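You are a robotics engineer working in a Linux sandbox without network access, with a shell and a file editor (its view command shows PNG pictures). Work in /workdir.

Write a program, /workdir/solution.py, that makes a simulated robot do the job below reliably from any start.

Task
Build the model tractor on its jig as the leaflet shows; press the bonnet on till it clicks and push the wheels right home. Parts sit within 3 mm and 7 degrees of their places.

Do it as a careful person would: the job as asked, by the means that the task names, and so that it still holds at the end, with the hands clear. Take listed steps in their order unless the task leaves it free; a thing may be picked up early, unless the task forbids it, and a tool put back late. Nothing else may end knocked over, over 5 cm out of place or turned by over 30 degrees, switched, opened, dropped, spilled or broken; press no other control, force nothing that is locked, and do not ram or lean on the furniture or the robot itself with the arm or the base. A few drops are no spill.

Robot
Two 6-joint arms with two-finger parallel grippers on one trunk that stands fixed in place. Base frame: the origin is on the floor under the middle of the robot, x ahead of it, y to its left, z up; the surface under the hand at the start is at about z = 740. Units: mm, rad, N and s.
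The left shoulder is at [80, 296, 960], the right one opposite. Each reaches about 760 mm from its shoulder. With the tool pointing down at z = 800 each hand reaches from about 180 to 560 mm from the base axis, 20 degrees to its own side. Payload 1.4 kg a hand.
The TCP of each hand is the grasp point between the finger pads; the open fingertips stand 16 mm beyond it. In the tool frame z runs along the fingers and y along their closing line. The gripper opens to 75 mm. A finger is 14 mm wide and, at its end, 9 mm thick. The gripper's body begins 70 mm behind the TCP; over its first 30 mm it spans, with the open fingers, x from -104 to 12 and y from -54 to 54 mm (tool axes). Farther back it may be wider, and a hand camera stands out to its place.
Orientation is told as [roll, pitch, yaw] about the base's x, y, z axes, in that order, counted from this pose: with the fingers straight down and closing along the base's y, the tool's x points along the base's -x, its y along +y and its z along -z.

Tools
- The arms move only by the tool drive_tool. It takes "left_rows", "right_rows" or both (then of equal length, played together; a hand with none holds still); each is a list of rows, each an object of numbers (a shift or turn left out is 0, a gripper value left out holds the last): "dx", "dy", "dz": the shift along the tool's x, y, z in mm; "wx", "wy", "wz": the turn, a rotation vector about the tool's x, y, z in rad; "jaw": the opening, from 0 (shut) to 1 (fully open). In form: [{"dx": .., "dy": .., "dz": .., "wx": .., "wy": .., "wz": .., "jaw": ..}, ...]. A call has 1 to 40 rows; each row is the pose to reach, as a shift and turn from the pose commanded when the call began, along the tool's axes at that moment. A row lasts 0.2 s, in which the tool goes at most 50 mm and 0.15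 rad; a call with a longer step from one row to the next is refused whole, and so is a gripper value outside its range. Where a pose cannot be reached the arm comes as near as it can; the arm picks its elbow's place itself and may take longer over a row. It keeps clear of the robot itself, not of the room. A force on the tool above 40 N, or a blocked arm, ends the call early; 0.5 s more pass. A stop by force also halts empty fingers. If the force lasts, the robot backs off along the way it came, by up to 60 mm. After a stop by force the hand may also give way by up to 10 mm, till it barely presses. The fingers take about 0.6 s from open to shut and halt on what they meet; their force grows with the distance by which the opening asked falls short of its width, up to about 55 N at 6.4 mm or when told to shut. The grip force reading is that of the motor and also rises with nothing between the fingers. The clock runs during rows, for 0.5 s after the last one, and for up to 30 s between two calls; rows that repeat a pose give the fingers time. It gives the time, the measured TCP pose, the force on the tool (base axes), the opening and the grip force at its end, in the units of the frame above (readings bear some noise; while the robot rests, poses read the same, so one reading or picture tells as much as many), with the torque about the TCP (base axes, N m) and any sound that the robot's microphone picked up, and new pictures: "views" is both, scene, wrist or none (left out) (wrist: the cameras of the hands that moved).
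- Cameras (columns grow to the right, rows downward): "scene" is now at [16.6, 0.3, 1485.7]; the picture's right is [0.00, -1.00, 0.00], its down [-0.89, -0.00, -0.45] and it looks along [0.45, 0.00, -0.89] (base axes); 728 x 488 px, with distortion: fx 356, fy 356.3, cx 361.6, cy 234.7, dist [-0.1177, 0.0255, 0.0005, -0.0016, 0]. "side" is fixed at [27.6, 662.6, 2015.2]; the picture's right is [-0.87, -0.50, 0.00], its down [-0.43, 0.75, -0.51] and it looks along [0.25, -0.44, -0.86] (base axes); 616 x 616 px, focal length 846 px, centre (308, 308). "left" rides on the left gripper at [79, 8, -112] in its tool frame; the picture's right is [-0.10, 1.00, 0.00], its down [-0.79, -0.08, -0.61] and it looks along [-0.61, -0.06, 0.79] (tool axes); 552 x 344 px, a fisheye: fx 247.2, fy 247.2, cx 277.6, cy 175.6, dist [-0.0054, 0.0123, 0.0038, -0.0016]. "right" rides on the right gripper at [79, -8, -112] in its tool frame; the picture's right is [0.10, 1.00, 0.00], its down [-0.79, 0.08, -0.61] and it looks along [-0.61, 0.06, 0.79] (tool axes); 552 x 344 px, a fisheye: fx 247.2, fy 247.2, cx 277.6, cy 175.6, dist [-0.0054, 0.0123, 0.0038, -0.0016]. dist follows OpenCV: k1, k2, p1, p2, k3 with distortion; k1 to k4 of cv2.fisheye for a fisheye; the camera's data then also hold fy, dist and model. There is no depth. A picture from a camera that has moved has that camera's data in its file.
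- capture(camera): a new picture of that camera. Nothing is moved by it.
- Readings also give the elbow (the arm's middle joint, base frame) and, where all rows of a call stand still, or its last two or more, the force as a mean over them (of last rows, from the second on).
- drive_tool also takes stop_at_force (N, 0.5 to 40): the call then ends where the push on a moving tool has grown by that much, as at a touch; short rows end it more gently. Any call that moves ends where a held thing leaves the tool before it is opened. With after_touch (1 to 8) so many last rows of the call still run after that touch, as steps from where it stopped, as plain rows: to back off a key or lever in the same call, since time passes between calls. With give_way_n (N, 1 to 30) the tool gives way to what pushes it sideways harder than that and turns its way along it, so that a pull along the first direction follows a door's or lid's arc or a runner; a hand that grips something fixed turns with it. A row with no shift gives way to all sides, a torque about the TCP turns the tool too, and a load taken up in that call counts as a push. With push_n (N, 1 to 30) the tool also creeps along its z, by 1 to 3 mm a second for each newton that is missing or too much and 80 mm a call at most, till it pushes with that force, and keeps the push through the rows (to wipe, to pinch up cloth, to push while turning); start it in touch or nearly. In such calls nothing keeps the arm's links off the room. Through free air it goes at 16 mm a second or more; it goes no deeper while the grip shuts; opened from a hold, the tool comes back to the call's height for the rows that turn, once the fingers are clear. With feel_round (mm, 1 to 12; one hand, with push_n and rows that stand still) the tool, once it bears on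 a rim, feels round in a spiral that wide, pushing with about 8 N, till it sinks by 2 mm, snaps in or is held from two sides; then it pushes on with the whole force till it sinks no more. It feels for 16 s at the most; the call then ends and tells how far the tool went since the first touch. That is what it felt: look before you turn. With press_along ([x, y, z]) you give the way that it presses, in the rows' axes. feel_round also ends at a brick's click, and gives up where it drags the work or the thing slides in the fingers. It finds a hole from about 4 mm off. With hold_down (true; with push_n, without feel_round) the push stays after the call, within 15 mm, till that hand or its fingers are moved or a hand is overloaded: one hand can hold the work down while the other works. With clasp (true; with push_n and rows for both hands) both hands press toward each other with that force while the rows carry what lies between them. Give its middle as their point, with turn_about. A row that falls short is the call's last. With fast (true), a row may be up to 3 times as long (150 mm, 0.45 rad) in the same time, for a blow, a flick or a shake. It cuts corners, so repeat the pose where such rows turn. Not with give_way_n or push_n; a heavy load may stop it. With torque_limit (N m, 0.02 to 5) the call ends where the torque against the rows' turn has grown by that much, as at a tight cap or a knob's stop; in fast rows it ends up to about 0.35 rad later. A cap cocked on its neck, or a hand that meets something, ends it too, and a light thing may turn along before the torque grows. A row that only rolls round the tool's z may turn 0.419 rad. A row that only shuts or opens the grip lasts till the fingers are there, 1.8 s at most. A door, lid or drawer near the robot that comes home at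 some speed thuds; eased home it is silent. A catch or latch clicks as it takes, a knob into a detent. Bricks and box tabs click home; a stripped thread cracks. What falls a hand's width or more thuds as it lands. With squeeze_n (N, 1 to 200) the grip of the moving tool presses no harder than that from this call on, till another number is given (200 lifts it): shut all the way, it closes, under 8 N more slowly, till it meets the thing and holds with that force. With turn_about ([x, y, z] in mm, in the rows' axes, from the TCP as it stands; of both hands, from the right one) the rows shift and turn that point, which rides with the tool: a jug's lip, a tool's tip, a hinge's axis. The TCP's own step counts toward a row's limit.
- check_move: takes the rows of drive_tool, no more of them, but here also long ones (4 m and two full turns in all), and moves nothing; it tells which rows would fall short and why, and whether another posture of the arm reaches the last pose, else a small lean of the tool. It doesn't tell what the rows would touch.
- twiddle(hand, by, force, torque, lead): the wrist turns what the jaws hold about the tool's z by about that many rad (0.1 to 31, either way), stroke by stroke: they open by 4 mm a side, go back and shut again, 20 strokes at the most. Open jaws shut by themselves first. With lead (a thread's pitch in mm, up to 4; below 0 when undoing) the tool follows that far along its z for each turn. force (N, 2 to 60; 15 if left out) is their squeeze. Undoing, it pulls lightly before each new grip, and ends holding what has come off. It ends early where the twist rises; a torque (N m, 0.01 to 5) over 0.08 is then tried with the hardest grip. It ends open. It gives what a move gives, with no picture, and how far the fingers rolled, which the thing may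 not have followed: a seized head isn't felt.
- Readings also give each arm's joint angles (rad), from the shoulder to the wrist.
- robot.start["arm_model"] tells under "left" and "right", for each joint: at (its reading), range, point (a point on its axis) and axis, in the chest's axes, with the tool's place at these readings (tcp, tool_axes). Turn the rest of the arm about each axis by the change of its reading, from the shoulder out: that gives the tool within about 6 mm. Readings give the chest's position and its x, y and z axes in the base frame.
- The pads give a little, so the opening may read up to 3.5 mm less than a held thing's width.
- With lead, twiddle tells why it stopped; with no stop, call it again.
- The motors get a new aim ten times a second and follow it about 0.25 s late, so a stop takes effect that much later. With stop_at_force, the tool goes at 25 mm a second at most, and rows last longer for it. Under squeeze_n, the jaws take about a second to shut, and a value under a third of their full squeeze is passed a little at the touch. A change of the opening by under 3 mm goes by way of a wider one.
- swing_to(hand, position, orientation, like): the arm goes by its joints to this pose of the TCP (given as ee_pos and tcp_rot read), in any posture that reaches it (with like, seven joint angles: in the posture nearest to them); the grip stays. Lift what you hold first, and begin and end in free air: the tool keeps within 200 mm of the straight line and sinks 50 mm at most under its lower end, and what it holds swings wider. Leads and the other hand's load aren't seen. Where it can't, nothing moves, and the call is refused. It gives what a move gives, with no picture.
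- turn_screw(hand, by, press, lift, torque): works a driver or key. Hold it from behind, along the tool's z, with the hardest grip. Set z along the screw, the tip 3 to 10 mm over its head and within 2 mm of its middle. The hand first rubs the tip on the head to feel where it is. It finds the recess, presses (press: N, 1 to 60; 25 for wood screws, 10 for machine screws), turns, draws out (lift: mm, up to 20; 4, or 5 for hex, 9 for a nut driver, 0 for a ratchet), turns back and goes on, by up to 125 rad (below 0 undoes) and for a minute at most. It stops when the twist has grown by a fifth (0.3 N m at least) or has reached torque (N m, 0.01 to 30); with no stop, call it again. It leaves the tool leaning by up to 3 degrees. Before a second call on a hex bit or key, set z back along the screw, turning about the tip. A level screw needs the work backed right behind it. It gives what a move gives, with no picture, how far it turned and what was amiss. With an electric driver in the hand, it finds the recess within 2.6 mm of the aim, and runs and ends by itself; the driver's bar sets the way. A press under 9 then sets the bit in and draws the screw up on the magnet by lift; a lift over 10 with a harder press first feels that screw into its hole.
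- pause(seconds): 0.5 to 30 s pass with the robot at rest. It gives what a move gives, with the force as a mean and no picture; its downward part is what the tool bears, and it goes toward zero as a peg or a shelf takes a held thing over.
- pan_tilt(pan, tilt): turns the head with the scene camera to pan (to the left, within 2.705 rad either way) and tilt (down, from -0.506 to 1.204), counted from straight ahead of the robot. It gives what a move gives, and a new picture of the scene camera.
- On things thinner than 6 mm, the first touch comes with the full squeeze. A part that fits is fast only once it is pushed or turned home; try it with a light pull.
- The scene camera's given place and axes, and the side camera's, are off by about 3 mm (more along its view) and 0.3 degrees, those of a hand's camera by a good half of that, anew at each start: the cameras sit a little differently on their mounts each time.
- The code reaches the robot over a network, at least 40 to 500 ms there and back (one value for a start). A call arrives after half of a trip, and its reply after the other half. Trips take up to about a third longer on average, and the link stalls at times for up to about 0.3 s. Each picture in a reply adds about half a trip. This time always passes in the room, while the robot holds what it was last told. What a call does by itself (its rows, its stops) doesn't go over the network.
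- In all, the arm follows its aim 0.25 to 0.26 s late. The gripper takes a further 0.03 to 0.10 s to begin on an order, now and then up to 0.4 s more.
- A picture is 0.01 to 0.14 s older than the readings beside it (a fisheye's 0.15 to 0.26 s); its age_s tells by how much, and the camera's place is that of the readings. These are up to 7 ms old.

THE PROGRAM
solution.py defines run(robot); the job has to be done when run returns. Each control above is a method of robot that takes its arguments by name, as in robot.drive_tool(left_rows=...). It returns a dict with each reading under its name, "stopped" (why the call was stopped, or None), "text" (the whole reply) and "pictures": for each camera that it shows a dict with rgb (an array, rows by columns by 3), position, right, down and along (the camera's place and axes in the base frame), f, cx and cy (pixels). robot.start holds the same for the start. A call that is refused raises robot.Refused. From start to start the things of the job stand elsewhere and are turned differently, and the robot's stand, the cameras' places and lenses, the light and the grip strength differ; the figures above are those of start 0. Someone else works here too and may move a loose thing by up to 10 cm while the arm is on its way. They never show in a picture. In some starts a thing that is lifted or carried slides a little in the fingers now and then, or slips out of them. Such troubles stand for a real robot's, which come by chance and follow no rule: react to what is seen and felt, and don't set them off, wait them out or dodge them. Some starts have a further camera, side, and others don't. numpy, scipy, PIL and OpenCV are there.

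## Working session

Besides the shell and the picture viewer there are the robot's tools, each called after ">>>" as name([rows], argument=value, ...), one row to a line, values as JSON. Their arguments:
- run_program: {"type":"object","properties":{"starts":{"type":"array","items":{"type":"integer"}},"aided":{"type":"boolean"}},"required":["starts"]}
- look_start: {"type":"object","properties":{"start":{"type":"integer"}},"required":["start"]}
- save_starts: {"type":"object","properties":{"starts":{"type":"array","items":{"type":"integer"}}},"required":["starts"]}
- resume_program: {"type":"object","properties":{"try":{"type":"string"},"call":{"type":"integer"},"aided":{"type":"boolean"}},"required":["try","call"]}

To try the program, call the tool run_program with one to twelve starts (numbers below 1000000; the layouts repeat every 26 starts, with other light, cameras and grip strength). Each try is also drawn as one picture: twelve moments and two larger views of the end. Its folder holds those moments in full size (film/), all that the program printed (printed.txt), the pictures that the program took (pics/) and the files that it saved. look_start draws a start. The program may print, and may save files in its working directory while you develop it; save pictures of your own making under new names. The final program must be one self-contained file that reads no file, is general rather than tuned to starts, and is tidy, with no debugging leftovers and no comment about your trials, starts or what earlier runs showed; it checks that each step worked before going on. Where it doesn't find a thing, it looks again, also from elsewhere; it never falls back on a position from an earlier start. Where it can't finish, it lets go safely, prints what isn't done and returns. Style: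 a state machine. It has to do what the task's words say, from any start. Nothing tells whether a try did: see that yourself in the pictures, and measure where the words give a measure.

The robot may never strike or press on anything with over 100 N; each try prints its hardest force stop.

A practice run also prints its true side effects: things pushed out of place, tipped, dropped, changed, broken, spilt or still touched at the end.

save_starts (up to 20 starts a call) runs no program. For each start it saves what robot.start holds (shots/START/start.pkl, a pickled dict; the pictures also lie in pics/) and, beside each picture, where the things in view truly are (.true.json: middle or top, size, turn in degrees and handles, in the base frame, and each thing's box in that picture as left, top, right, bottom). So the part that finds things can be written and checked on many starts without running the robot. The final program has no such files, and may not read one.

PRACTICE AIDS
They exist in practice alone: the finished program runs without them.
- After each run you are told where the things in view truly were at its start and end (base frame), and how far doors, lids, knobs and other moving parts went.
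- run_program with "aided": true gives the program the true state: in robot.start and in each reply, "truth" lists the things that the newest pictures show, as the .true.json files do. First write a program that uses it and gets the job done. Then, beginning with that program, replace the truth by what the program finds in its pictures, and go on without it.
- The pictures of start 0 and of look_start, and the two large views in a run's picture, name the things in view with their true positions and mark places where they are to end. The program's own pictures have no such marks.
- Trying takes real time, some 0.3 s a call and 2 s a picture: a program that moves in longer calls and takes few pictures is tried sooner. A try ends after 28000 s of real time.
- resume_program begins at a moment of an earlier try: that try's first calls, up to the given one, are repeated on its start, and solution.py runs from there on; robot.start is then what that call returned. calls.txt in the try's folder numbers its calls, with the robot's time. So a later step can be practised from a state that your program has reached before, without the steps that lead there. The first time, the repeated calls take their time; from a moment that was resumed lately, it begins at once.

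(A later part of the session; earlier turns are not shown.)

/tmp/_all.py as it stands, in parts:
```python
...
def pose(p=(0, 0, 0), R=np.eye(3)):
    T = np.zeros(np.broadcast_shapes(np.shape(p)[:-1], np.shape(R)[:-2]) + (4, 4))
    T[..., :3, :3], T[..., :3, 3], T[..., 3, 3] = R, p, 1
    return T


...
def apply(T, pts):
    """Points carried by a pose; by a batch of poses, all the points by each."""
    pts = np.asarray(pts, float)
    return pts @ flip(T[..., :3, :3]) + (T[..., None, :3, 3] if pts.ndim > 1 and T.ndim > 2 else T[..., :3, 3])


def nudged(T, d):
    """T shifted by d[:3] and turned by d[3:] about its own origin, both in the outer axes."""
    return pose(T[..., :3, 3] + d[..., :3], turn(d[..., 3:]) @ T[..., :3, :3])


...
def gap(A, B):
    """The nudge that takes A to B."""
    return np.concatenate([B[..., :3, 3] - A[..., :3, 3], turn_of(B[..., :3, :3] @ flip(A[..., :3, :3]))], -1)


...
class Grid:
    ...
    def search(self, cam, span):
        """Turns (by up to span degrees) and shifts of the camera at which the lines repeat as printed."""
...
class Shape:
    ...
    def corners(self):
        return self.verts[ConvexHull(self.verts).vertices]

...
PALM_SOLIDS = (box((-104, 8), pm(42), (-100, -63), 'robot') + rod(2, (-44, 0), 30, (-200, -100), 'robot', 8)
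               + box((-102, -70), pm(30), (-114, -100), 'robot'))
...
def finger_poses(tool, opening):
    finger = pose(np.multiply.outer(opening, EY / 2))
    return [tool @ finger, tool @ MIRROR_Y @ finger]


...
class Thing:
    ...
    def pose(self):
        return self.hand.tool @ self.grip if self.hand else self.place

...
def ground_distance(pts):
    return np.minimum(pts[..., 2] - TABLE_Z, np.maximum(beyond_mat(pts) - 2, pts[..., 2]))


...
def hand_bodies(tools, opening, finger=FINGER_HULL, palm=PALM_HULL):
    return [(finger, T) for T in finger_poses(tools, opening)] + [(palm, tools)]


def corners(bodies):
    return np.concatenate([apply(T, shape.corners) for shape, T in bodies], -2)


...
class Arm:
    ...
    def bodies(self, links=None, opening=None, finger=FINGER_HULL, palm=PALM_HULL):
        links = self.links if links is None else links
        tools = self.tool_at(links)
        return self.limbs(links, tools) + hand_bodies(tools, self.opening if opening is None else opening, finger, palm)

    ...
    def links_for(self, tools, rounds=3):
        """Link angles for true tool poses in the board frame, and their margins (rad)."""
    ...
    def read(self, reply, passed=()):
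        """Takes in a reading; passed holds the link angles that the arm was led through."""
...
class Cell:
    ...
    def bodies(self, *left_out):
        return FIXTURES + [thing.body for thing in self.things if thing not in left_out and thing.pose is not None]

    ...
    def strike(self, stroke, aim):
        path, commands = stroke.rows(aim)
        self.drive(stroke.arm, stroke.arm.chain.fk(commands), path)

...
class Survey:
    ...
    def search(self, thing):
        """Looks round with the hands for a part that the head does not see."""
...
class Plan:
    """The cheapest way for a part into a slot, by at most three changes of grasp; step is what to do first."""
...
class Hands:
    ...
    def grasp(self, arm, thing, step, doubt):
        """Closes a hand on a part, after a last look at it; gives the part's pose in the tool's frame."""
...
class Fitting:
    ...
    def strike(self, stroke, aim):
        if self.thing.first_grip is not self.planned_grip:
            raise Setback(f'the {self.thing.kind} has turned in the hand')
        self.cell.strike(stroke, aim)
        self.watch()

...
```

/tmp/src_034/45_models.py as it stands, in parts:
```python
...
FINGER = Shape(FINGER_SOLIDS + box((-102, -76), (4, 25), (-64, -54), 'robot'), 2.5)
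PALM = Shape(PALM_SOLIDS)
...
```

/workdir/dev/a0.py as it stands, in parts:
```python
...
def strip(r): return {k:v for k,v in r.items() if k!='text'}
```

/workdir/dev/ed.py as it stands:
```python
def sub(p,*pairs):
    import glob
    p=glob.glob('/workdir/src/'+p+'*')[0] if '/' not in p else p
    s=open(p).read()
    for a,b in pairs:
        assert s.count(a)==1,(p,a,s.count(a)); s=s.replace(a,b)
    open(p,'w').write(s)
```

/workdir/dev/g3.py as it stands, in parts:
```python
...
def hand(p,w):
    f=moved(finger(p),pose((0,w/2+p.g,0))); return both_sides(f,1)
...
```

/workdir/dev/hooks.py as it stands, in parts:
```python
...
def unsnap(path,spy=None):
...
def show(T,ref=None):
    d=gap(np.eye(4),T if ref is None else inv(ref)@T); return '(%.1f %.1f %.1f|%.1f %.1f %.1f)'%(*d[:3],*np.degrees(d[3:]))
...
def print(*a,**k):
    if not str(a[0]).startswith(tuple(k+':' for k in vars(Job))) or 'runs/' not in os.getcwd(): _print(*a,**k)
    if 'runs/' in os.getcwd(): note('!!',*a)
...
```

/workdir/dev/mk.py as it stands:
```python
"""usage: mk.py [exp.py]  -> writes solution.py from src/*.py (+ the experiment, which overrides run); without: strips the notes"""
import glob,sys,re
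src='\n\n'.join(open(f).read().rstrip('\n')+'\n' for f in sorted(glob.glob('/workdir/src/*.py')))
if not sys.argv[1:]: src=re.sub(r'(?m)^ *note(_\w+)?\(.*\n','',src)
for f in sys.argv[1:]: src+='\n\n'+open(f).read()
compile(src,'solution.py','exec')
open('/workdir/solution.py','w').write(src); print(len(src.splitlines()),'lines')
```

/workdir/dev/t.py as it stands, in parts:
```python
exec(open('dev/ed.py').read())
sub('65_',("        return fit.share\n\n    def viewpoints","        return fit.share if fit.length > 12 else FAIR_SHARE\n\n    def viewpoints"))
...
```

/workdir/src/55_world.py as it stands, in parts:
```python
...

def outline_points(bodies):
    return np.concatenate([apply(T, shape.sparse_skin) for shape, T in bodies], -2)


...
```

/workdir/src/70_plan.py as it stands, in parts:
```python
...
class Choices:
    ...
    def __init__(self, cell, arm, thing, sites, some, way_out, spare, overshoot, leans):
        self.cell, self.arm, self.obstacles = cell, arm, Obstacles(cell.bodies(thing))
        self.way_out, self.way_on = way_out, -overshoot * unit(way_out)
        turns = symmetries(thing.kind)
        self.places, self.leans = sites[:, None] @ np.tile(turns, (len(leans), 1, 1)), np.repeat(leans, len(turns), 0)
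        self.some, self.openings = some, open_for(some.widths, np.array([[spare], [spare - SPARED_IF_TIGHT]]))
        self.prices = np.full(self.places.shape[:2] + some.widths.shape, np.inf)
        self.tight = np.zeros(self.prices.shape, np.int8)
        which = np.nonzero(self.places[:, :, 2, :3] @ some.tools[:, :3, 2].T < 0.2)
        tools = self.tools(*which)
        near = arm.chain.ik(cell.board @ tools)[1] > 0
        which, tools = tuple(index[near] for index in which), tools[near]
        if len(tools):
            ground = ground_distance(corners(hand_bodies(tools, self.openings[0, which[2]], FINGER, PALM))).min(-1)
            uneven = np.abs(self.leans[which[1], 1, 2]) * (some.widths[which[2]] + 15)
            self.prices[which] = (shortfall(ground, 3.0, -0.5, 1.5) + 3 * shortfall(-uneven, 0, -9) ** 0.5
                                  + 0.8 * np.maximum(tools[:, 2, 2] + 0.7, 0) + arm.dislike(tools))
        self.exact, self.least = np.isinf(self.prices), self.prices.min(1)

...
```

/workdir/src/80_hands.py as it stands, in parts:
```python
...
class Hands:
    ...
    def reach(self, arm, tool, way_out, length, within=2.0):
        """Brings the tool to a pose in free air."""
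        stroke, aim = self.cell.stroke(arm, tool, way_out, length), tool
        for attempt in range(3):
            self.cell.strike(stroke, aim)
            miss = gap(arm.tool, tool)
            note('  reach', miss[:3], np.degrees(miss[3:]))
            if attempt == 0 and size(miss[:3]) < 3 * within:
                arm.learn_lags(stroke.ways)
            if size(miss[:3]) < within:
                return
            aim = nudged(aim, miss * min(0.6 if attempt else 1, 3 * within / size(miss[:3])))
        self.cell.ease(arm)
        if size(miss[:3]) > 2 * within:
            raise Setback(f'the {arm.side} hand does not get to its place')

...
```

```bash
cd /workdir; ls runs/038_start188/ | tr '\n' ' ' | cut -c1-1500; echo; sed -n 484,497p runs/038_start188/calls.txt | cut -c1-260; cat > dev/b1.py <<'E'
exec(open('/workdir/dev/world.py').read())
job,state=unsnap('/workdir/runs/038_start188/snap_0484_take.pkl')
c=job.cell; st=job.step; th=job.part; arm=st.arm
tool=th.pose@st.grasp@st.lean
print(st.width,st.opening,show(tool),show(st.lean))
print('tool axes',np.round(tool[:3,:3],2))
links,m=arm.links_for(tool); print(links,m)
for sh,T in arm.bodies(links,st.opening):
    p=apply(T,sh.corners); i=p[:,2].argmin(); print(np.round(p[i],1), ground_distance(p).min().round(1))
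for sh,T in hand_bodies(tool,st.opening,FINGER,PALM):
    p=apply(T,sh.corners); i=p[:,2].argmin(); print('fine',np.round(p[i],1), ground_distance(p).min().round(1))
job2,_=unsnap('/workdir/runs/038_start188/snap_0496_recover.pkl')
c2=job2.cell; a2=c2.arms[0]
print('after',show(a2.tool,tool))
for sh,T in a2.bodies(None,st.opening):
    p=apply(T,sh.corners); i=p[:,2].argmin(); print(np.round(p[i],1), ground_distance(p).min().round(1))
E
OMP_NUM_THREADS=1 timeout 200 python3 dev/b1.py; cat src/45_models.py | sed -n 50,96p
```

```text
calls.txt film film.png log.txt pics printed.txt snap_0000_set_up.pkl snap_0037_choose.pkl snap_0038_examine.pkl snap_0044_plan.pkl snap_0044_take.pkl snap_0054_insert.pkl snap_0054_plan.pkl snap_0062_enter.pkl snap_0074_push_home.pkl snap_0078_release.pkl snap_0084_choose.pkl snap_0084_tick_off.pkl snap_0089_examine.pkl snap_0095_plan.pkl snap_0095_take.pkl snap_0106_insert.pkl snap_0106_plan.pkl snap_0112_enter.pkl snap_0120_push_home.pkl snap_0124_release.pkl snap_0130_choose.pkl snap_0130_tick_off.pkl snap_0135_examine.pkl snap_0141_plan.pkl snap_0141_take.pkl snap_0150_insert.pkl snap_0150_plan.pkl snap_0156_enter.pkl snap_0168_recover.pkl snap_0179_insert.pkl snap_0179_plan.pkl snap_0185_enter.pkl snap_0197_push_home.pkl snap_0201_release.pkl snap_0207_choose.pkl snap_0207_tick_off.pkl snap_0212_plan.pkl snap_0212_take.pkl snap_0223_insert.pkl snap_0223_plan.pkl snap_0230_enter.pkl snap_0242_push_home.pkl snap_0246_release.pkl snap_0252_choose.pkl snap_0252_tick_off.pkl snap_0258_examine.pkl snap_0266_plan.pkl snap_0266_take.pkl snap_0279_plan.pkl snap_0279_put_down.pkl snap_0294_plan.pkl snap_0294_take.pkl snap_0310_insert.pkl snap_0310_plan.pkl snap_0320_enter.pkl snap_0328_push_home.pkl snap_0332_release.pkl snap_0338_choose.pkl snap_0338_tick_off.pkl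 snap_0343_examine.pkl snap_0349_plan.pkl snap_0349_take.pkl snap_0360_insert.pkl snap_0360_plan.pkl snap_0366_enter.pkl snap_0378_push_home.pkl snap_0382_release.pkl snap_0388_choose.pkl snap_0388_tick_off.pkl snap_0393

484 881.4 s capture
485 883.5 s check_move
486 892.0 s drive_tool
487 892.1 s check_move
488 896.1 s drive_tool
489 896.1 s capture
490 896.3 s check_move
491 900.0 s drive_tool
492 900.1 s check_move
493 904.8 s drive_tool
494 904.9 s check_move
495 909.9 s drive_tool
496 910.8 s drive_tool
497 911.6 s drive_tool
63.8 75.0 (-96.4 174.8 18.4|-148.7 -60.1 -47.4) (0.0 0.0 0.0|0.0 0.0 0.0)
tool axes [[ 0.6  0.7  0.4]
 [ 0.6 -0.7  0.4]
 [ 0.6  0.  -0.8]]
[ 0.5  0.6  2.5 -0.1  2.2 -1.9] 0.11154698072213831
[-289.1  141.   387.1] 387.1
[-267.7  128.4  329.1] 329.1
[-246.2  115.8  271.2] 271.2
[-224.8  103.2  213.2] 213.2
[-203.4   90.6  155.3] 155.3
[-136.8   53.6   96.4] 96.4
[-67.8 150.2   1.5] 1.5
[-126.1  210.7    1.1] 1.1
[-212.9  120.9    9.7] 19.7
fine [-67.5 150.6   3.7] 3.7
fine [-121.2  206.2    3.3] 3.3
fine [-212.9  120.9    9.7] 19.7
after (6.0 4.5 -1.6|-0.7 2.8 -1.1)
[-287.   138.2  385.9] 385.9
[-266.2  125.8  327.7] 327.7
[-245.4  113.3  269.4] 269.4
[-224.7  100.9  211.2] 211.2
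[-203.9   88.5  153. ] 153.0
[-136.    50.2   96.5] 96.5
[-142.2   64.9    4.1] 4.7
[-214.9  139.1    1.3] 5.1
[-205.8  119.6    7.7] 17.7
def mudguard_solids():
    def arc(radius):
        a = np.linspace(-0.7, 0.7, 9)
        return np.stack([radius * np.sin(a), radius * np.cos(a) - 9], 1)

    roof = [[(x, *p) for x in (-1.8, 16.6) for p in pair] for pair in zip(arc(47.3), arc(49.55))]
    return (box(pm(1.85), pm(8.85), (0, 10.4), 'red') + loft(roof, 'red')
            + prism(0, [(-11.9, 10.4), (11.9, 10.4), *arc(48.5)], pm(1.75), 'red'))


def wheel_solids(radius, half, rim, boss, boss_half, bore):
    return (rod(0, (0, 0), radius, pm(half), 'black', 28) + rod(0, (0, 0), rim, pm(half + 0.2), 'cream', 24)
            + rod(0, (0, 0), boss, pm(boss_half), 'cream', 12) + rod(0, (0, 0), bore, pm(boss_half + 0.02), 'hole', 12))


SHAPES = {
    'chassis': CHASSIS,
    'radiator': Shape(box(pm(11.9), pm(5.85), (0, 39.4), 'black') + box(pm(10.4), pm(5.87), (7, 38), 'grille')),
    'engine': Shape(box(pm(10.9), pm(23.8), (0, 21.2), 'green') + box(pm(7.7), pm(21), (21.2, 30.2), 'steel')
                    + [solid for y in (-15, -5, 5, 15) for solid in rod(0, (y, 15), 2, pm(10.92), 'black', 8)]),
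    'bonnet': Shape(bonnet_solids(), 2),
    'exhaust': Shape(rod(2, (0, 0), 2.75, (0, 9.7), 'black', 12) + rod(2, (0, 0), 5.8, (9.7, 33.4), 'steel', 16)
                     + rod(2, (0, 0), 2.35, (33.4, 51.7), 'black', 12), 1.2),
    'seat': Shape(box(pm(6.85), pm(6.85), (0, 15.3), 'black') + box(pm(13.55), (-12.3, 11.7), (15.3, 18.3), 'yellow')
                  + prism(0, [(-13.7, 18.3), (-9.4, 18.3), (-14.5, 36.5), (-9.4, 36.7)], pm(13.3), 'yellow')),
    'steering wheel': Shape(steering_solids()),
    'mudguard': Shape(mudguard_solids()),
    'front wheel': Shape(wheel_solids(23.5, 5.75, 15.3, 7.3, 6.45, 3.1)),
    'rear wheel': Shape(wheel_solids(41.35, 10.05, 26.7, 7.5, 10.9, 4.1), 2.5),
}

FINGER_SOLIDS = loft([[(x, y, z) for x in (back, 5.9) for y in (inner, outer)] for z, back, inner, outer in (
    (14.5, -5.4, -0.1, 2.4), (2.4, -17, 0, 4.25), (-17.6, -34.2, 1.1, 8.9), (-34.6, -50, 2.2, 16.7),
    (-55.6, -76, 4.1, 24.5), (-64, -76, 4.1, 24.5))], 'robot')
PALM_SOLIDS = (box((-104, 8), pm(42), (-100, -63), 'robot') + rod(2, (-44, 0), 30, (-200, -100), 'robot', 8)
               + box((-102, -70), pm(30), (-114, -100), 'robot'))
FINGER = Shape(FINGER_SOLIDS + box((-102, -76), (4, 25), (-64, -54), 'robot'), 2.5)
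PALM = Shape(PALM_SOLIDS)
FINGER_HULL = Shape([(np.vstack([FINGER.corners, box(pm(7), (0, 9), (-20, 16), '')[0][0]]), 'robot')])
PALM_HULL = Shape(PALM_SOLIDS + box((-10, 80), pm(13), (-127, -115), 'robot')
                  + moved(box(pm(12), pm(21), (-23, 1), 'robot'), spin(EY, -37.7, (79, 0, -112))))
LIMB = Shape([(46 * unit(box(pm(1), pm(1), pm(1), '')[0][0].tolist() + [*np.eye(3), *-np.eye(3)]), 'robot')])


def finger_poses(tool, opening):
    finger = pose(np.multiply.outer(opening, EY / 2))
    return [tool @ finger, tool @ MIRROR_Y @ finger]
```

```bash
cd /workdir; cat dev/hooks.py | head -70; ls runs | sed 's/_start.*//' | uniq -c | tail -12 | tr '\n' ' '; ls runs/03[3478]*/snap_*take.pkl | wc -l; du -sh runs/038_start188/snap_0484_take.pkl; df -h /workdir | tail -1; grep -n 'def beyond_mat' -A6 src/30_mat.py; grep -n '^MAT\|^TABLE\|^SIDE' src/*.py
```

```text
# ---- development hooks (never in the final file) ----
import pickle, glob, os, time, json
np.set_printoptions(precision=1, suppress=True, linewidth=170)
NAMES={'engine block':'engine','radiator':'radiator','exhaust stack':'exhaust','steering wheel':'steering wheel','tractor seat':'seat','mudguard':'mudguard','big rear wheel':'rear wheel','small front wheel':'front wheel','bonnet':'bonnet','tractor chassis':'chassis'}
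CENTRE={'bonnet':(0,0,16),'seat':(0,-0.8,19),'mudguard':(7,0,20.2),'engine':(0,0,15),'radiator':(0,0,20),'steering wheel':(0,0,6),'exhaust':(0,0,26),'front wheel':(0,0,0),'rear wheel':(0,0,0),'chassis':(0,0,66)}
def from_truth(t,B):
    kind=NAMES[t['name']]; R=spin(EZ,t['yaw']+90)
    if t.get('tilt',0)>45:
        if kind in('mudguard','engine'): R=R@spin(EY,-90 if abs(t['tilt']-90)<20 or kind=='engine' else 60)
        if kind=='radiator': R=R@spin(EX,90)
        if kind=='seat': R=R@spin(EX,69)
    return kind,pose(np.array(t['centre'])-B[:3,3])@R@pose(-np.array(CENTRE[kind],float))
_files={}
class Spy:
    def __init__(self,robot,count=0): self.__dict__.update(robot=robot,count=count,start=robot.start,Refused=robot.Refused,last=robot.start,truth=robot.start.get('truth'),file=None,skips=0)
    def __getattr__(self,name):
        f=getattr(self.robot,name)
        def call(**k):
            self.count+=1; r=f(**k); self.last=r
            if r.get('truth'): self.truth=r['truth']
            if name!='drive_tool' and 'heard' in r['text']: note('   >>',self.count,name,first(r['text'])[:100])
            if name=='drive_tool':
                t=first(r['text']).strip(' |')
                if t and (t!=self.__dict__.get('said') or 'heard' in t): note('   >>',self.count,t[:300])
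                self.said=t; self.force={s:r[s+'_force'] for s in ('left','right')}
            for cam,p in (r.get('pictures') or {}).items():
                fs=sorted(glob.glob(f'pics/*_{cam}.png'),key=lambda f:int(f[5:].split('_')[0]))
                if fs: _files[id(p['rgb'])]=(p['rgb'],os.path.abspath(fs[-1])); self.file=fs[-1]
            for key in list(_files)[:-80]: del _files[key]
            return r
        return call
def _shapes():
    d={k:v for k,v in globals().items() if isinstance(v,Shape)}; d.update({'S'+k:v for k,v in SHAPES.items()}); d.update({'F%d'%i:f[0] for i,f in enumerate(FIXTURES)}); d.update({'slot%d'%i:s for i,s in enumerate(SLOTS)}); return d
def snap(name,obj,spy):
    ids={id(v):k for k,v in _shapes().items()}
    class P(pickle.Pickler):
        def persistent_id(self,o):
            if o is spy: return ('robot',)
            if isinstance(o,type) and globals().get(o.__name__) is o and o.__module__==Shape.__module__: return ('class',o.__name__)
            if id(o) in ids: return ('shape',ids[id(o)])
            if isinstance(o,np.ndarray) and id(o) in _files: return ('rgb',_files[id(o)][1])
    with open(f'snap_{spy.count:04d}_{name}.pkl'.replace(' ',''),'wb') as f: P(f).dump(obj)
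def unsnap(path,spy=None):
    sh=_shapes()
    class U(pickle.Unpickler):
        def persistent_load(self,k):
            if k[0]=='robot': return spy
            if k[0]=='class': return globals()[k[1]]
            if k[0]=='shape': return sh[k[1]]
            if not os.path.exists(k[1]): return np.zeros((488,728,3) if 'scene' in k[1] else (344,552,3),np.uint8)
            rgb=cv2.imread(k[1])[:,:,::-1].copy(); _files[id(rgb)]=(rgb,k[1]); return rgb
    path=sorted(glob.glob(path))[-1]
    if spy: spy.count=int(os.path.basename(path).split('_')[1])
    o=U(open(path,'rb')).load()
    if spy:
        job=o[0]
        for a in job.cell.arms:
            if a.side+'_ee_pos' in spy.start: assert apart(a.chain.fk(a.q),read_pose(spy.start,a.side))[0]<4,'snapshot does not match the call'
    return o
def show(T,ref=None):
    d=gap(np.eye(4),T if ref is None else inv(ref)@T); return '(%.1f %.1f %.1f|%.1f %.1f %.1f)'%(*d[:3],*np.degrees(d[3:]))
def first(text): return ' | '.join(l for l in text.split('\n') if not l.startswith(('left_','right_','t:','chest','head')) and 'joints allow a turn' not in l)
_print=print
def note(*a):
    with open('log.txt','a') if 'runs/' in os.getcwd() else open('/dev/stdout','a') as f: _print(*a,file=f)
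def print(*a,**k):
    if not str(a[0]).startswith(tuple(k+':' for k in vars(Job))) or 'runs/' not in os.getcwd(): _print(*a,**k)
    if 'runs/' in os.getcwd(): note('!!',*a)
def drive_job(job,state,spy,stop=()):
    while state and state not in stop:
      3 027       6 028       3 029       6 030       2 031       8 032      10 033      10 034       1 035       5 036      10 037      10 038 533
300K	runs/038_start188/snap_0484_take.pkl
/dev/vda        252G  9.6G   72G  12% /
src/30_mat.py:5:MAT_LO, MAT_HI = np.array([-123.0, -308.5]), np.array([194.0, 308.5])
src/30_mat.py:12:MAT_MARKS = np.array([(x, y, 0) for x in range(-100, 190, 40) for y in range(-280, 290, 40)
src/45_models.py:4:TABLE_Z, TABLE_FRONT, SIDE_WALL = -10.0, -174.0, -660.0
src/47_slots.py:11:SIDES = ((1, 'right'), (-1, 'left'))
src/50_sight.py:4:MAT_COLOUR = np.array([85.0, 122.0, 158.0])
src/68_survey.py:4:MAT_HEIGHT = 750.0
```

```bash
cd /workdir; sed -n 70,100p dev/hooks.py; cat dev/x.py; grep -n 'beyond_mat' -A4 src/30_mat.py src/45_models.py| head -20; cat > dev/b2.py <<'E'
exec(open('/workdir/dev/world.py').read())
import re
imread=cv2.imread
cv2.imread=lambda f: np.zeros((2,2,3),np.uint8)
rows=[]
for d in sorted(glob.glob('/workdir/runs/03[2-8]_start*')):
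    log=open(d+'/log.txt').read().split('\n')
    for f in sorted(glob.glob(d+'/snap_*_take.pkl')):
        n=int(os.path.basename(f).split('_')[1])
        i=[k for k,l in enumerate(log) if l.startswith(f'[{n}] take')]
        if not i: continue
        L=[]
        for l in log[i[0]+1:]:
            if l.startswith('['): break
            L.append(l)
        R=[list(map(float,re.findall(r'-?\d+\.?\d*',l))) for l in L if l.startswith('  reach')]
        if not R: continue
        try: job,_=unsnap(f)
        except Exception as e: continue
        st=job.step; tool=st.place@st.grasp@st.lean
        rows.append((d[14:],n,job.part.kind,st.width,st.opening,tool,R,any('not get to' in l for l in L)))
pickle.dump(rows,open('/workdir/dev/takes.pkl','wb')); print(len(rows))
E
OMP_NUM_THREADS=1 timeout 500 python3 dev/b2.py
```

```text
    while state and state not in stop:
        t0=time.process_time(); w0=time.time(); snap(state,(job,state),spy); c0=spy.count
        name=job.todo[0].name if job.todo else ''
        if state not in('plan',): note(f'[{c0}] {state} {name}')
        new=job.advance(state)
        if state=='tick_off' and spy.truth: tell_fit(job,name)
        if state in('set_up',) or time.process_time()-t0>20: note(f'    ({state}: cpu {time.process_time()-t0:.0f} real {time.time()-w0:.0f})')
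        state=new
    snap('end',(job,state),spy)
def start_number(): return int(os.getcwd().split('start')[-1])
def slots_named(*names): return [next(s for s in SLOTS if s.name==n) for n in names]
def tell_truth(job,kind=None):
    job.cell.robot.capture(camera='scene')
    for t in job.cell.robot.truth or []:
        k=NAMES.get(t['name'])
        if k and (kind is None or k in kind): note('   truth',k,np.array(t['centre'])-job.cell.board[:3,3],t['yaw'],t.get('tilt'))
def tell_fit(job,name):
    T={}
    for t in job.cell.robot.truth: T.setdefault(NAMES.get(t['name']),[]).append(t)
    if 'chassis' in T: c=T['chassis'][0]; note('   truth chassis',c['centre'],c['yaw'],c.get('tilt'))
SHARES=''
def note_shares(a,b):
    global SHARES; SHARES='%.2f %.2f'%(a,b)
def off(T,ref):
    d=gap(ref,T); return '[%.1f %.1f %.1f|%.1f %.1f %.1f]'%(*d[:3],*np.degrees(d[3:]))
def run(robot):
    spy=Spy(robot); job=Job(spy)
    drive_job(job,'set_up',spy)
    import resource; print('rss',resource.getrusage(resource.RUSAGE_SELF).ru_maxrss//1024,'cpu %.0f'%time.process_time())Traceback (most recent call last):
  File "/workdir/dev/b2.py", line 7, in <module>
    log=open(d+'/log.txt').read().split('\n')
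        ~~~~^^^^^^^^^^^^^^
FileNotFoundError: [Errno 2] No such file or directory: '/workdir/runs/035_start120/log.txt'
```

```bash
cd /workdir; grep -n 'def beyond_mat' -A4 src/*.py; sed -i "s|    log=open(d+'/log.txt')|    if not os.path.exists(d+'/log.txt'): continue\n    log=open(d+'/log.txt')|" dev/b2.py; OMP_NUM_THREADS=1 timeout 500 python3 dev/b2.py; cat > dev/b3.py <<'E'
exec(open('/workdir/dev/world.py').read())
rows=pickle.load(open('/workdir/dev/takes.pkl','rb'))
o=[]
for name,n,kind,w,op,tool,R,bad in rows:
    s=np.linspace(0,1,11)[:,None]
    res=[]
    for T in finger_poses(tool,op):
        for y0,y1 in ((0,4),(9,25)):
            p=apply(T,np.array([-7,y0,16])*(1-s)+s*np.array([-102,y1,-54]))
            res.append(ground_distance(p))
    g=np.min(res,0)
    o.append((g[3:].min(),name,n,kind,w,g,R,bad))
o.sort(key=lambda r:r[0])
for r in o[:34]: print('%.1f'%r[0],*r[1:5],np.round(r[5][::2]).astype(int),[x[:3] for x in r[6]],'BAD'*r[7])
print()
for r in o[34:]:
    if r[7] or len(r[6])>2 and abs(r[6][-1][2])>2: print('%.1f'%r[0],*r[1:5],np.round(r[5][::2]).astype(int),[x[:3] for x in r[6]],'BAD'*r[7])
E
OMP_NUM_THREADS=1 python3 dev/b3.py
```

```text
src/52_search.py:22:def beyond_mat(pts):
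src/52_search.py-23-    return np.maximum(MAT_LO - pts[..., :2], pts[..., :2] - MAT_HI).max(-1)
src/52_search.py-24-
src/52_search.py-25-
src/52_search.py-26-def set_down(shape, T):
696
-3.7 034_start120 1055 mudguard 63.8 [ 2  1 -1 -2 -4  5] [[3.5, 3.1, -5.3], [2.8, 3.1, -4.7], [1.5, 1.2, -4.4]] BAD
-3.1 032_start19 437 mudguard 63.8 [ 2  0 -1 -2  4  5] [[1.9, -3.9, -4.6], [-1.3, -2.2, -3.9], [-0.4, -1.5, -4.0]] BAD
-3.0 034_start104 432 mudguard 63.8 [ 2  0 -1 -2  6  5] [[1.3, -3.4, -4.6], [-1.8, -3.2, -4.2], [-0.8, -2.2, -4.3]] BAD
-2.7 037_start175 725 mudguard 63.8 [ 2  1 -1 -2  5  5] [[-1.2, -5.1, -5.1], [-1.8, -1.5, -4.9], [-1.5, -2.2, -4.7]] BAD
-2.5 032_start18 309 seat 4.8 [ 1  0 -1 -2 -3  6] [[3.9, -1.5, -0.4], [0.1, -0.9, -0.6]] 
1.3 038_start206 253 seat 27.1 [ 2  2  4 11 17 23] [[2.8, -0.7, 1.8], [0.8, -0.3, -0.4]] 
2.1 032_start6 317 seat 27.1 [ 0  2  3  4  7 16] [[1.2, -0.3, -1.7], [-0.3, -3.2, -1.4], [0.1, -0.6, -1.3]] 
2.3 038_start188 484 mudguard 63.8 [ 1  2  3  3  4 10] [[-2.4, 3.8, -5.8], [-4.1, -0.3, -5.4], [-5.6, 0.8, -5.1]] BAD
2.3 033_start25 508 mudguard 63.8 [1 2 3 3 4 4] [[1.2, 2.8, -3.5], [-0.0, 1.4, -3.1], [-4.9, 1.3, -2.8]] BAD
2.5 034_start106 546 mudguard 63.8 [1 2 3 4 5 5] [[4.6, 2.0, -5.9], [-0.6, 1.7, -5.4], [-2.8, 1.2, -5.1]] BAD
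2.7 037_start181 507 mudguard 63.8 [1 2 3 4 4 5] [[0.4, 3.8, -3.7], [-2.6, 1.1, -3.1], [1.4, 2.9, -3.6]] BAD
3.1 038_start206 279 seat 27.1 [ 1  2  4  5  7 16] [[2.5, 0.1, -1.5], [-0.0, -1.2, -1.1]] 
3.1 037_start162 292 seat 27.1 [ 1  2  4  5  7 18] [[1.7, -1.6, -0.9], [0.9, -1.3, -0.8]] 
3.5 038_start188 294 seat 27.1 [ 1  3  4  6  8 19] [[0.7, -1.8, -3.6], [-0.3, -3.6, -3.0], [0.2, -2.1, -3.2]] 
3.6 033_start12 43 radiator 11.7 [ 0  2  5  8 10 13] [[-1.1, -1.8, -2.4], [0.8, -1.2, -2.2], [-0.3, -0.9, -2.0]] 
3.7 032_start24 247 seat 27.1 [ 2  3  8 16 24 31] [[1.8, 0.7, 1.6], [-0.3, -0.9, -2.7], [1.3, 0.5, 1.6]] 
4.1 033_start11 443 mudguard 3.0 [ 4  4  4  4  8 11] [[6.2, -3.4, -0.0], [0.5, -1.4, -0.6]] 
4.1 032_start24 275 seat 27.1 [ 1  3  5  7  9 17] [[1.1, -1.6, -0.7], [-0.1, 0.8, -0.6]] 
4.7 033_start5 241 seat 27.1 [ 1  3  6  9 11 14] [[2.3, 3.8, 0.4], [0.7, -1.9, 1.3], [0.1, -1.1, 1.0]] 
5.2 034_start125 394 mudguard 63.8 [ 2  1 10 18 27 35] [[7.2, -0.7, -2.0], [-0.2, 0.2, -1.0]] 
5.4 034_start106 360 seat 27.1 [ 1  4  7  9 12 20] [[3.4, 1.7, -1.0], [-1.4, 0.0, -1.3]] 
5.6 038_start192 573 mudguard 63.8 [ 2  4  7  9 12 14] [[2.1, -0.4, -1.2], [-0.0, 0.4, -0.7]] 
5.7 033_start5 443 mudguard 63.8 [ 2  4  7 10 12 15] [[1.4, -2.2, 0.1], [-0.9, 0.2, 0.5]] 
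5.8 034_start122 456 mudguard 63.8 [ 2  4  7 10 12 25] [[2.7, 1.9, 0.1], [1.1, -5.3, 0.0], [1.4, -1.3, 0.1]] 
5.8 038_start183 460 mudguard 63.8 [ 2  4  7 10 12 15] [[3.5, 1.1, 1.5], [-0.1, -0.9, 0.3]] 
5.8 033_start13 638 mudguard 63.8 [ 2  4  7 10 12 15] [[0.1, -1.9, -3.2], [-0.7, -0.0, -2.6], [-2.2, -2.0, -2.4]] 
5.9 033_start25 576 mudguard 63.8 [ 2  4  7 10 13 25] [[0.4, -2.5, -0.7], [0.5, -0.3, -0.9]] 
5.9 037_start167 522 mudguard 3.0 [ 5  5  6  7 11 15] [[2.3, -2.4, 0.8], [0.7, 0.1, 2.1], [-0.3, 0.6, -0.1]] 
5.9 037_start174 439 mudguard 63.8 [ 2  5  7 10 12 15] [[-1.0, 1.3, 0.3]] 
6.0 032_start10 490 mudguard 63.8 [ 2  5  7 10 13 15] [[0.9, -0.7, 0.8]] 
6.0 034_start119 475 mudguard 63.8 [ 2  5  7 10 13 25] [[4.8, 2.1, 0.2], [0.3, -2.3, 1.5], [0.4, -0.5, 1.0]] 
6.1 037_start171 606 mudguard 63.8 [ 2  5  7 10 13 26] [[-0.9, -0.7, -0.9]] 
6.2 036_start146 550 mudguard 63.8 [ 2  5  8 10 13 16] [[1.5, -1.9, -0.8], [-0.4, -0.1, -0.2]] 
6.2 038_start188 533 mudguard 63.8 [ 2  5  8 10 13 22] [[-1.5, -0.5, -2.1], [0.3, -1.2, -2.1], [-0.2, -1.4, -1.9]] Traceback (most recent call last):
  File "/workdir/dev/b3.py", line 15, in <module>
    print()
    ~~~~~^^
  File "hooks.py", line 67, in print
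IndexError: tuple index out of range
```

```bash
cd /workdir; cat > dev/b4.py <<'E'
import glob,re,os,sys
for d in sorted(glob.glob('/workdir/runs/%s_start*'%sys.argv[1])):
    if not os.path.exists(d+'/log.txt'): continue
    L=open(d+'/log.txt').read().split('\n'); last=0
    for i,l in enumerate(L):
        if l.startswith('  board'):
            v=list(map(float,re.findall(r'-?\d+\.?\d*',l)))
            if abs(v[0])+abs(v[1])+2.6*abs(v[2])>5:
                print(d[14:],l.strip(),'|',' '.join(re.sub(r'\[\d+\] ','',x).split()[0] if x[0]=='[' else '!'+x[3:45] for x in L[last:i] if x.startswith(('[','!!')) and not re.search('choose|examine|tick',x))[-150:], '|', [x for x in L[:i] if x.startswith('[')][-2])
            last=i
E
python3 dev/b4.py '03[3478]'
```

```text
033_start25 board [-4.8 -0.1] 0.46 | take put_down take !take: the left hand does not get to its pl recover | [520] recover mudguard, left
034_start106 board [-9.6 -4.8] 1.34 | take put_down take !take: the left hand does not get to its pl recover | [558] recover mudguard, left
037_start181 board [-5.2 -0.1] 0.68 | take put_down take !take: the left hand does not get to its pl recover | [519] recover mudguard, left
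038_start188 board [-26.9  -3.7] 2.83 | take put_down take !take: the left hand does not get to its pl recover | [496] recover mudguard, left
```

```bash
cd /workdir; cat > /tmp/e.py <<'E'
exec(open('dev/ed.py').read())
sub('45_',("PALM = Shape(PALM_SOLIDS)\n","FINGER_BACK = np.linspace([(-5.4, 0, 14.5), (-5.4, 2.4, 14.5)], [(-106, 4, -49), (-106, 25, -49)], 9).reshape(-1, 3)\nPALM = Shape(PALM_SOLIDS)\n"))
sub('55_',("def outline_points(bodies):",'''def hand_height(tools, opening):
    """How far a hand stays above the ground; the back of a finger may come down on the board's edge."""
    backs = [apply(T, FINGER_BACK) for T in finger_poses(tools, opening)]
    return ground_distance(np.concatenate([corners(hand_bodies(tools, opening, FINGER, PALM)), *backs], -2)).min(-1)


def outline_points(bodies):'''))
sub('70_',("ground = ground_distance(corners(hand_bodies(tools, self.openings[0, which[2]], FINGER, PALM))).min(-1)","ground = hand_height(tools, self.openings[0, which[2]])"))
sub('80_',('''        """Brings the tool to a pose in free air."""
        stroke, aim = self.cell.stroke(arm, tool, way_out, length), tool
        for attempt in range(3):
            self.cell.strike(stroke, aim)
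            miss = gap(arm.tool, tool)
''','''        """Brings the tool to a pose in free air; it does not push on where something holds it up."""
        stroke, aim, miss = self.cell.stroke(arm, tool, way_out, length), tool, np.zeros(6)
        for attempt in range(3):
            self.cell.strike(stroke, aim)
            before, miss = miss, gap(arm.tool, tool)
'''),('''                return
            aim = nudged(aim, miss''','''                return
            if max(miss[2], before[2]) < -within:
                break
            aim = nudged(aim, miss'''))
E
python3 /tmp/e.py; python3 dev/mk.py dev/hooks.py dev/x.py; cat > dev/b5.py <<'E'
exec(open('/workdir/dev/world.py').read())
for run,n in (('038_start188',458),('034_start106',530),('037_start181',490),('033_start25',490),('034_start120',1055),('034_start104',432),('037_start175',725),('038_start206',253),('037_start162',292)):
    fs=[f for f in sorted(glob.glob(f'/workdir/runs/{run}/snap_*_plan.pkl')) if int(os.path.basename(f).split('_')[1])<=n]
    job,_=unsnap(fs[-1]); t=time.process_time(); print(run,fs[-1][-14:],job.part.kind, job.part.hand and job.part.hand.side)
    p=Plan(job.cell,job.part,job.todo[0]); print('   %.0f s'%(time.process_time()-t))
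E
OMP_NUM_THREADS=1 timeout 550 python3 -u dev/b5.py | cat; for r in 034_start106 037_start181 033_start25; do grep -B16 'take: the left hand does not get' runs/$r/log.txt | grep plan; done;  for r in 034_start120 034_start104 037_start175; do grep -B8 'hand does not get' runs/$r/log.txt | grep plan; done
```

```text
3081 lines
038_start188 _0458_plan.pkl mudguard None
  plan 6.1 take/left put_down/left insert/left
   3 s
034_start106 _0518_plan.pkl mudguard None
  plan 6.1 take/left put_down/left insert/left
   1 s
037_start181 _0481_plan.pkl mudguard None
  plan 5.0 take/left put_down/left insert/left
   1 s
033_start25 _0484_plan.pkl mudguard None
  plan 5.0 take/left put_down/left insert/left
   1 s
034_start120 _1055_plan.pkl mudguard None
  plan 2.4 take/left insert/left
   0 s
034_start104 _0432_plan.pkl mudguard None
  plan 1.5 take/left insert/left
   0 s
037_start175 _0725_plan.pkl mudguard None
  plan 1.6 take/left insert/left
   0 s
038_start206 _0253_plan.pkl seat None
  plan 5.7 take/left hand_over/left insert/right
   1 s
037_start162 _0292_plan.pkl seat None
  plan 0.6 take/left insert/left
   0 s
  plan 4.6 put_down/left insert/left
  plan 1.4 take/left insert/left
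  plan 4.8 put_down/left insert/left
  plan 1.0 take/left insert/left
  plan 4.1 put_down/left insert/left
  plan 1.0 take/left insert/left
  plan 1.8 take/left insert/left
  plan 1.3 take/left insert/left
  plan 1.3 take/left insert/left
```

```bash
cd /workdir; grep -n 'FINGER_BACK\|hand_height' src/*.py; sed -n 15,38p src/80_hands.py; cat dev/a8.py; cat src/47_slots.py
```

```text
src/45_models.py:87:FINGER_BACK = np.linspace([(-5.4, 0, 14.5), (-5.4, 2.4, 14.5)], [(-106, 4, -49), (-106, 25, -49)], 9).reshape(-1, 3)
src/55_world.py:90:def hand_height(tools, opening):
src/55_world.py:92:    backs = [apply(T, FINGER_BACK) for T in finger_poses(tools, opening)]
src/70_plan.py:89:            ground = hand_height(tools, self.openings[0, which[2]])
class Hands:
    def __init__(self, cell):
        self.cell = cell

    def reach(self, arm, tool, way_out, length, within=2.0):
        """Brings the tool to a pose in free air; it does not push on where something holds it up."""
        stroke, aim, miss = self.cell.stroke(arm, tool, way_out, length), tool, np.zeros(6)
        for attempt in range(3):
            self.cell.strike(stroke, aim)
            before, miss = miss, gap(arm.tool, tool)
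            note('  reach', miss[:3], np.degrees(miss[3:]))
            if attempt == 0 and size(miss[:3]) < 3 * within:
                arm.learn_lags(stroke.ways)
            if size(miss[:3]) < within:
                return
            if max(miss[2], before[2]) < -within:
                break
            aim = nudged(aim, miss * min(0.6 if attempt else 1, 3 * within / size(miss[:3])))
        self.cell.ease(arm)
        if size(miss[:3]) > 2 * within:
            raise Setback(f'the {arm.side} hand does not get to its place')

    def grasp(self, arm, thing, step, doubt):
        """Closes a hand on a part, after a last look at it; gives the part's pose in the tool's frame."""
import glob,re,sys
for d in sorted(glob.glob('runs/03[2-9]_start*')):
    L=open(d+'/log.txt').read().split('\n'); cur=None; out=[]
    for l in L:
        m=re.match(r'\[(\d+)\] (\w+) (.*)',l)
        if m:
            if m[2]=='enter' and sys.argv[1] in m[3]: cur=[m[3][-5]+':']; out.append(cur)
            elif m[2] not in('push_home','release'): cur=None
            elif cur is not None: cur.append({'push_home':'|','release':'>'}[m[2]])
            continue
        if cur is None: continue
        m=re.match(r'  leaning (\S+) (\S+) \(.*\|\S+ (\S+) ',l)
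        if m and float(m[2])>float(m[1])+0.1 and abs(float(m[3]))>2.5: cur.append('(%d)'%round(float(m[3])))
        if l.startswith('  peck'): cur.append('p')
        if l.startswith('  wiggle'): cur.append('w')
        if l.startswith('  pressed'): cur.append('P')
        if l.startswith('!!'): cur.append('!')
    print(d[5:].replace('_start',':'),' '.join(''.join(c) for c in out))
# ----------------------------------------------------------------------------------------------
# The leaflet's steps
# ----------------------------------------------------------------------------------------------
def slot(name, place, depth, forces=(5, 8, 11), way_out=EZ, nose=0.0, on='chassis', clicks=False, covered=False):
    """Where a part belongs on what carries it, how deep it goes in, the pushes to try, the way that it comes out,
    and how far its leading face lies from its origin."""
    return SimpleNamespace(name=name, kind=name.split(',')[0], place=place, depth=depth, forces=forces,
                           way_out=np.asarray(way_out, float), nose=nose, on=on, clicks=clicks, covered=covered)


SIDES = ((1, 'right'), (-1, 'left'))
AXLE_PUSHES = (3, 3.5, 4)  # a harder push from the side would shove the chassis off its jig
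SLOTS = [
    slot('radiator', pose((0, 80.9, 45.9)), 5.8, covered=True),
    slot('engine', pose((0, 39.8, 46.7)), 4.7, covered=True),
    slot('bonnet', pose((0, 44.8, 71.9)), 14, (14, 22, 31), clicks=True),
    slot('exhaust', pose((0, 17.1, 22.0)), 9.6, on='bonnet'),
    slot('seat', pose((0, -56, 63.7)), 9.0),
    slot('steering wheel', pose((0, -16, 93.9)), 11.3),
    *[slot(f'mudguard, {side}', spin(EZ, 90 - 90 * s, (28 * s, -55, 58.7)), 10.0) for s, side in SIDES],
    *[slot(f'front wheel, {side}', pose((40.2 * s, 70, 32)), 16.4, AXLE_PUSHES, s * EX, 6.5) for s, side in SIDES],
    *[slot(f'rear wheel, {side}', pose((47 * s, -55, 50)), 24.2, AXLE_PUSHES, s * EX, 10.9) for s, side in SIDES],
]
```

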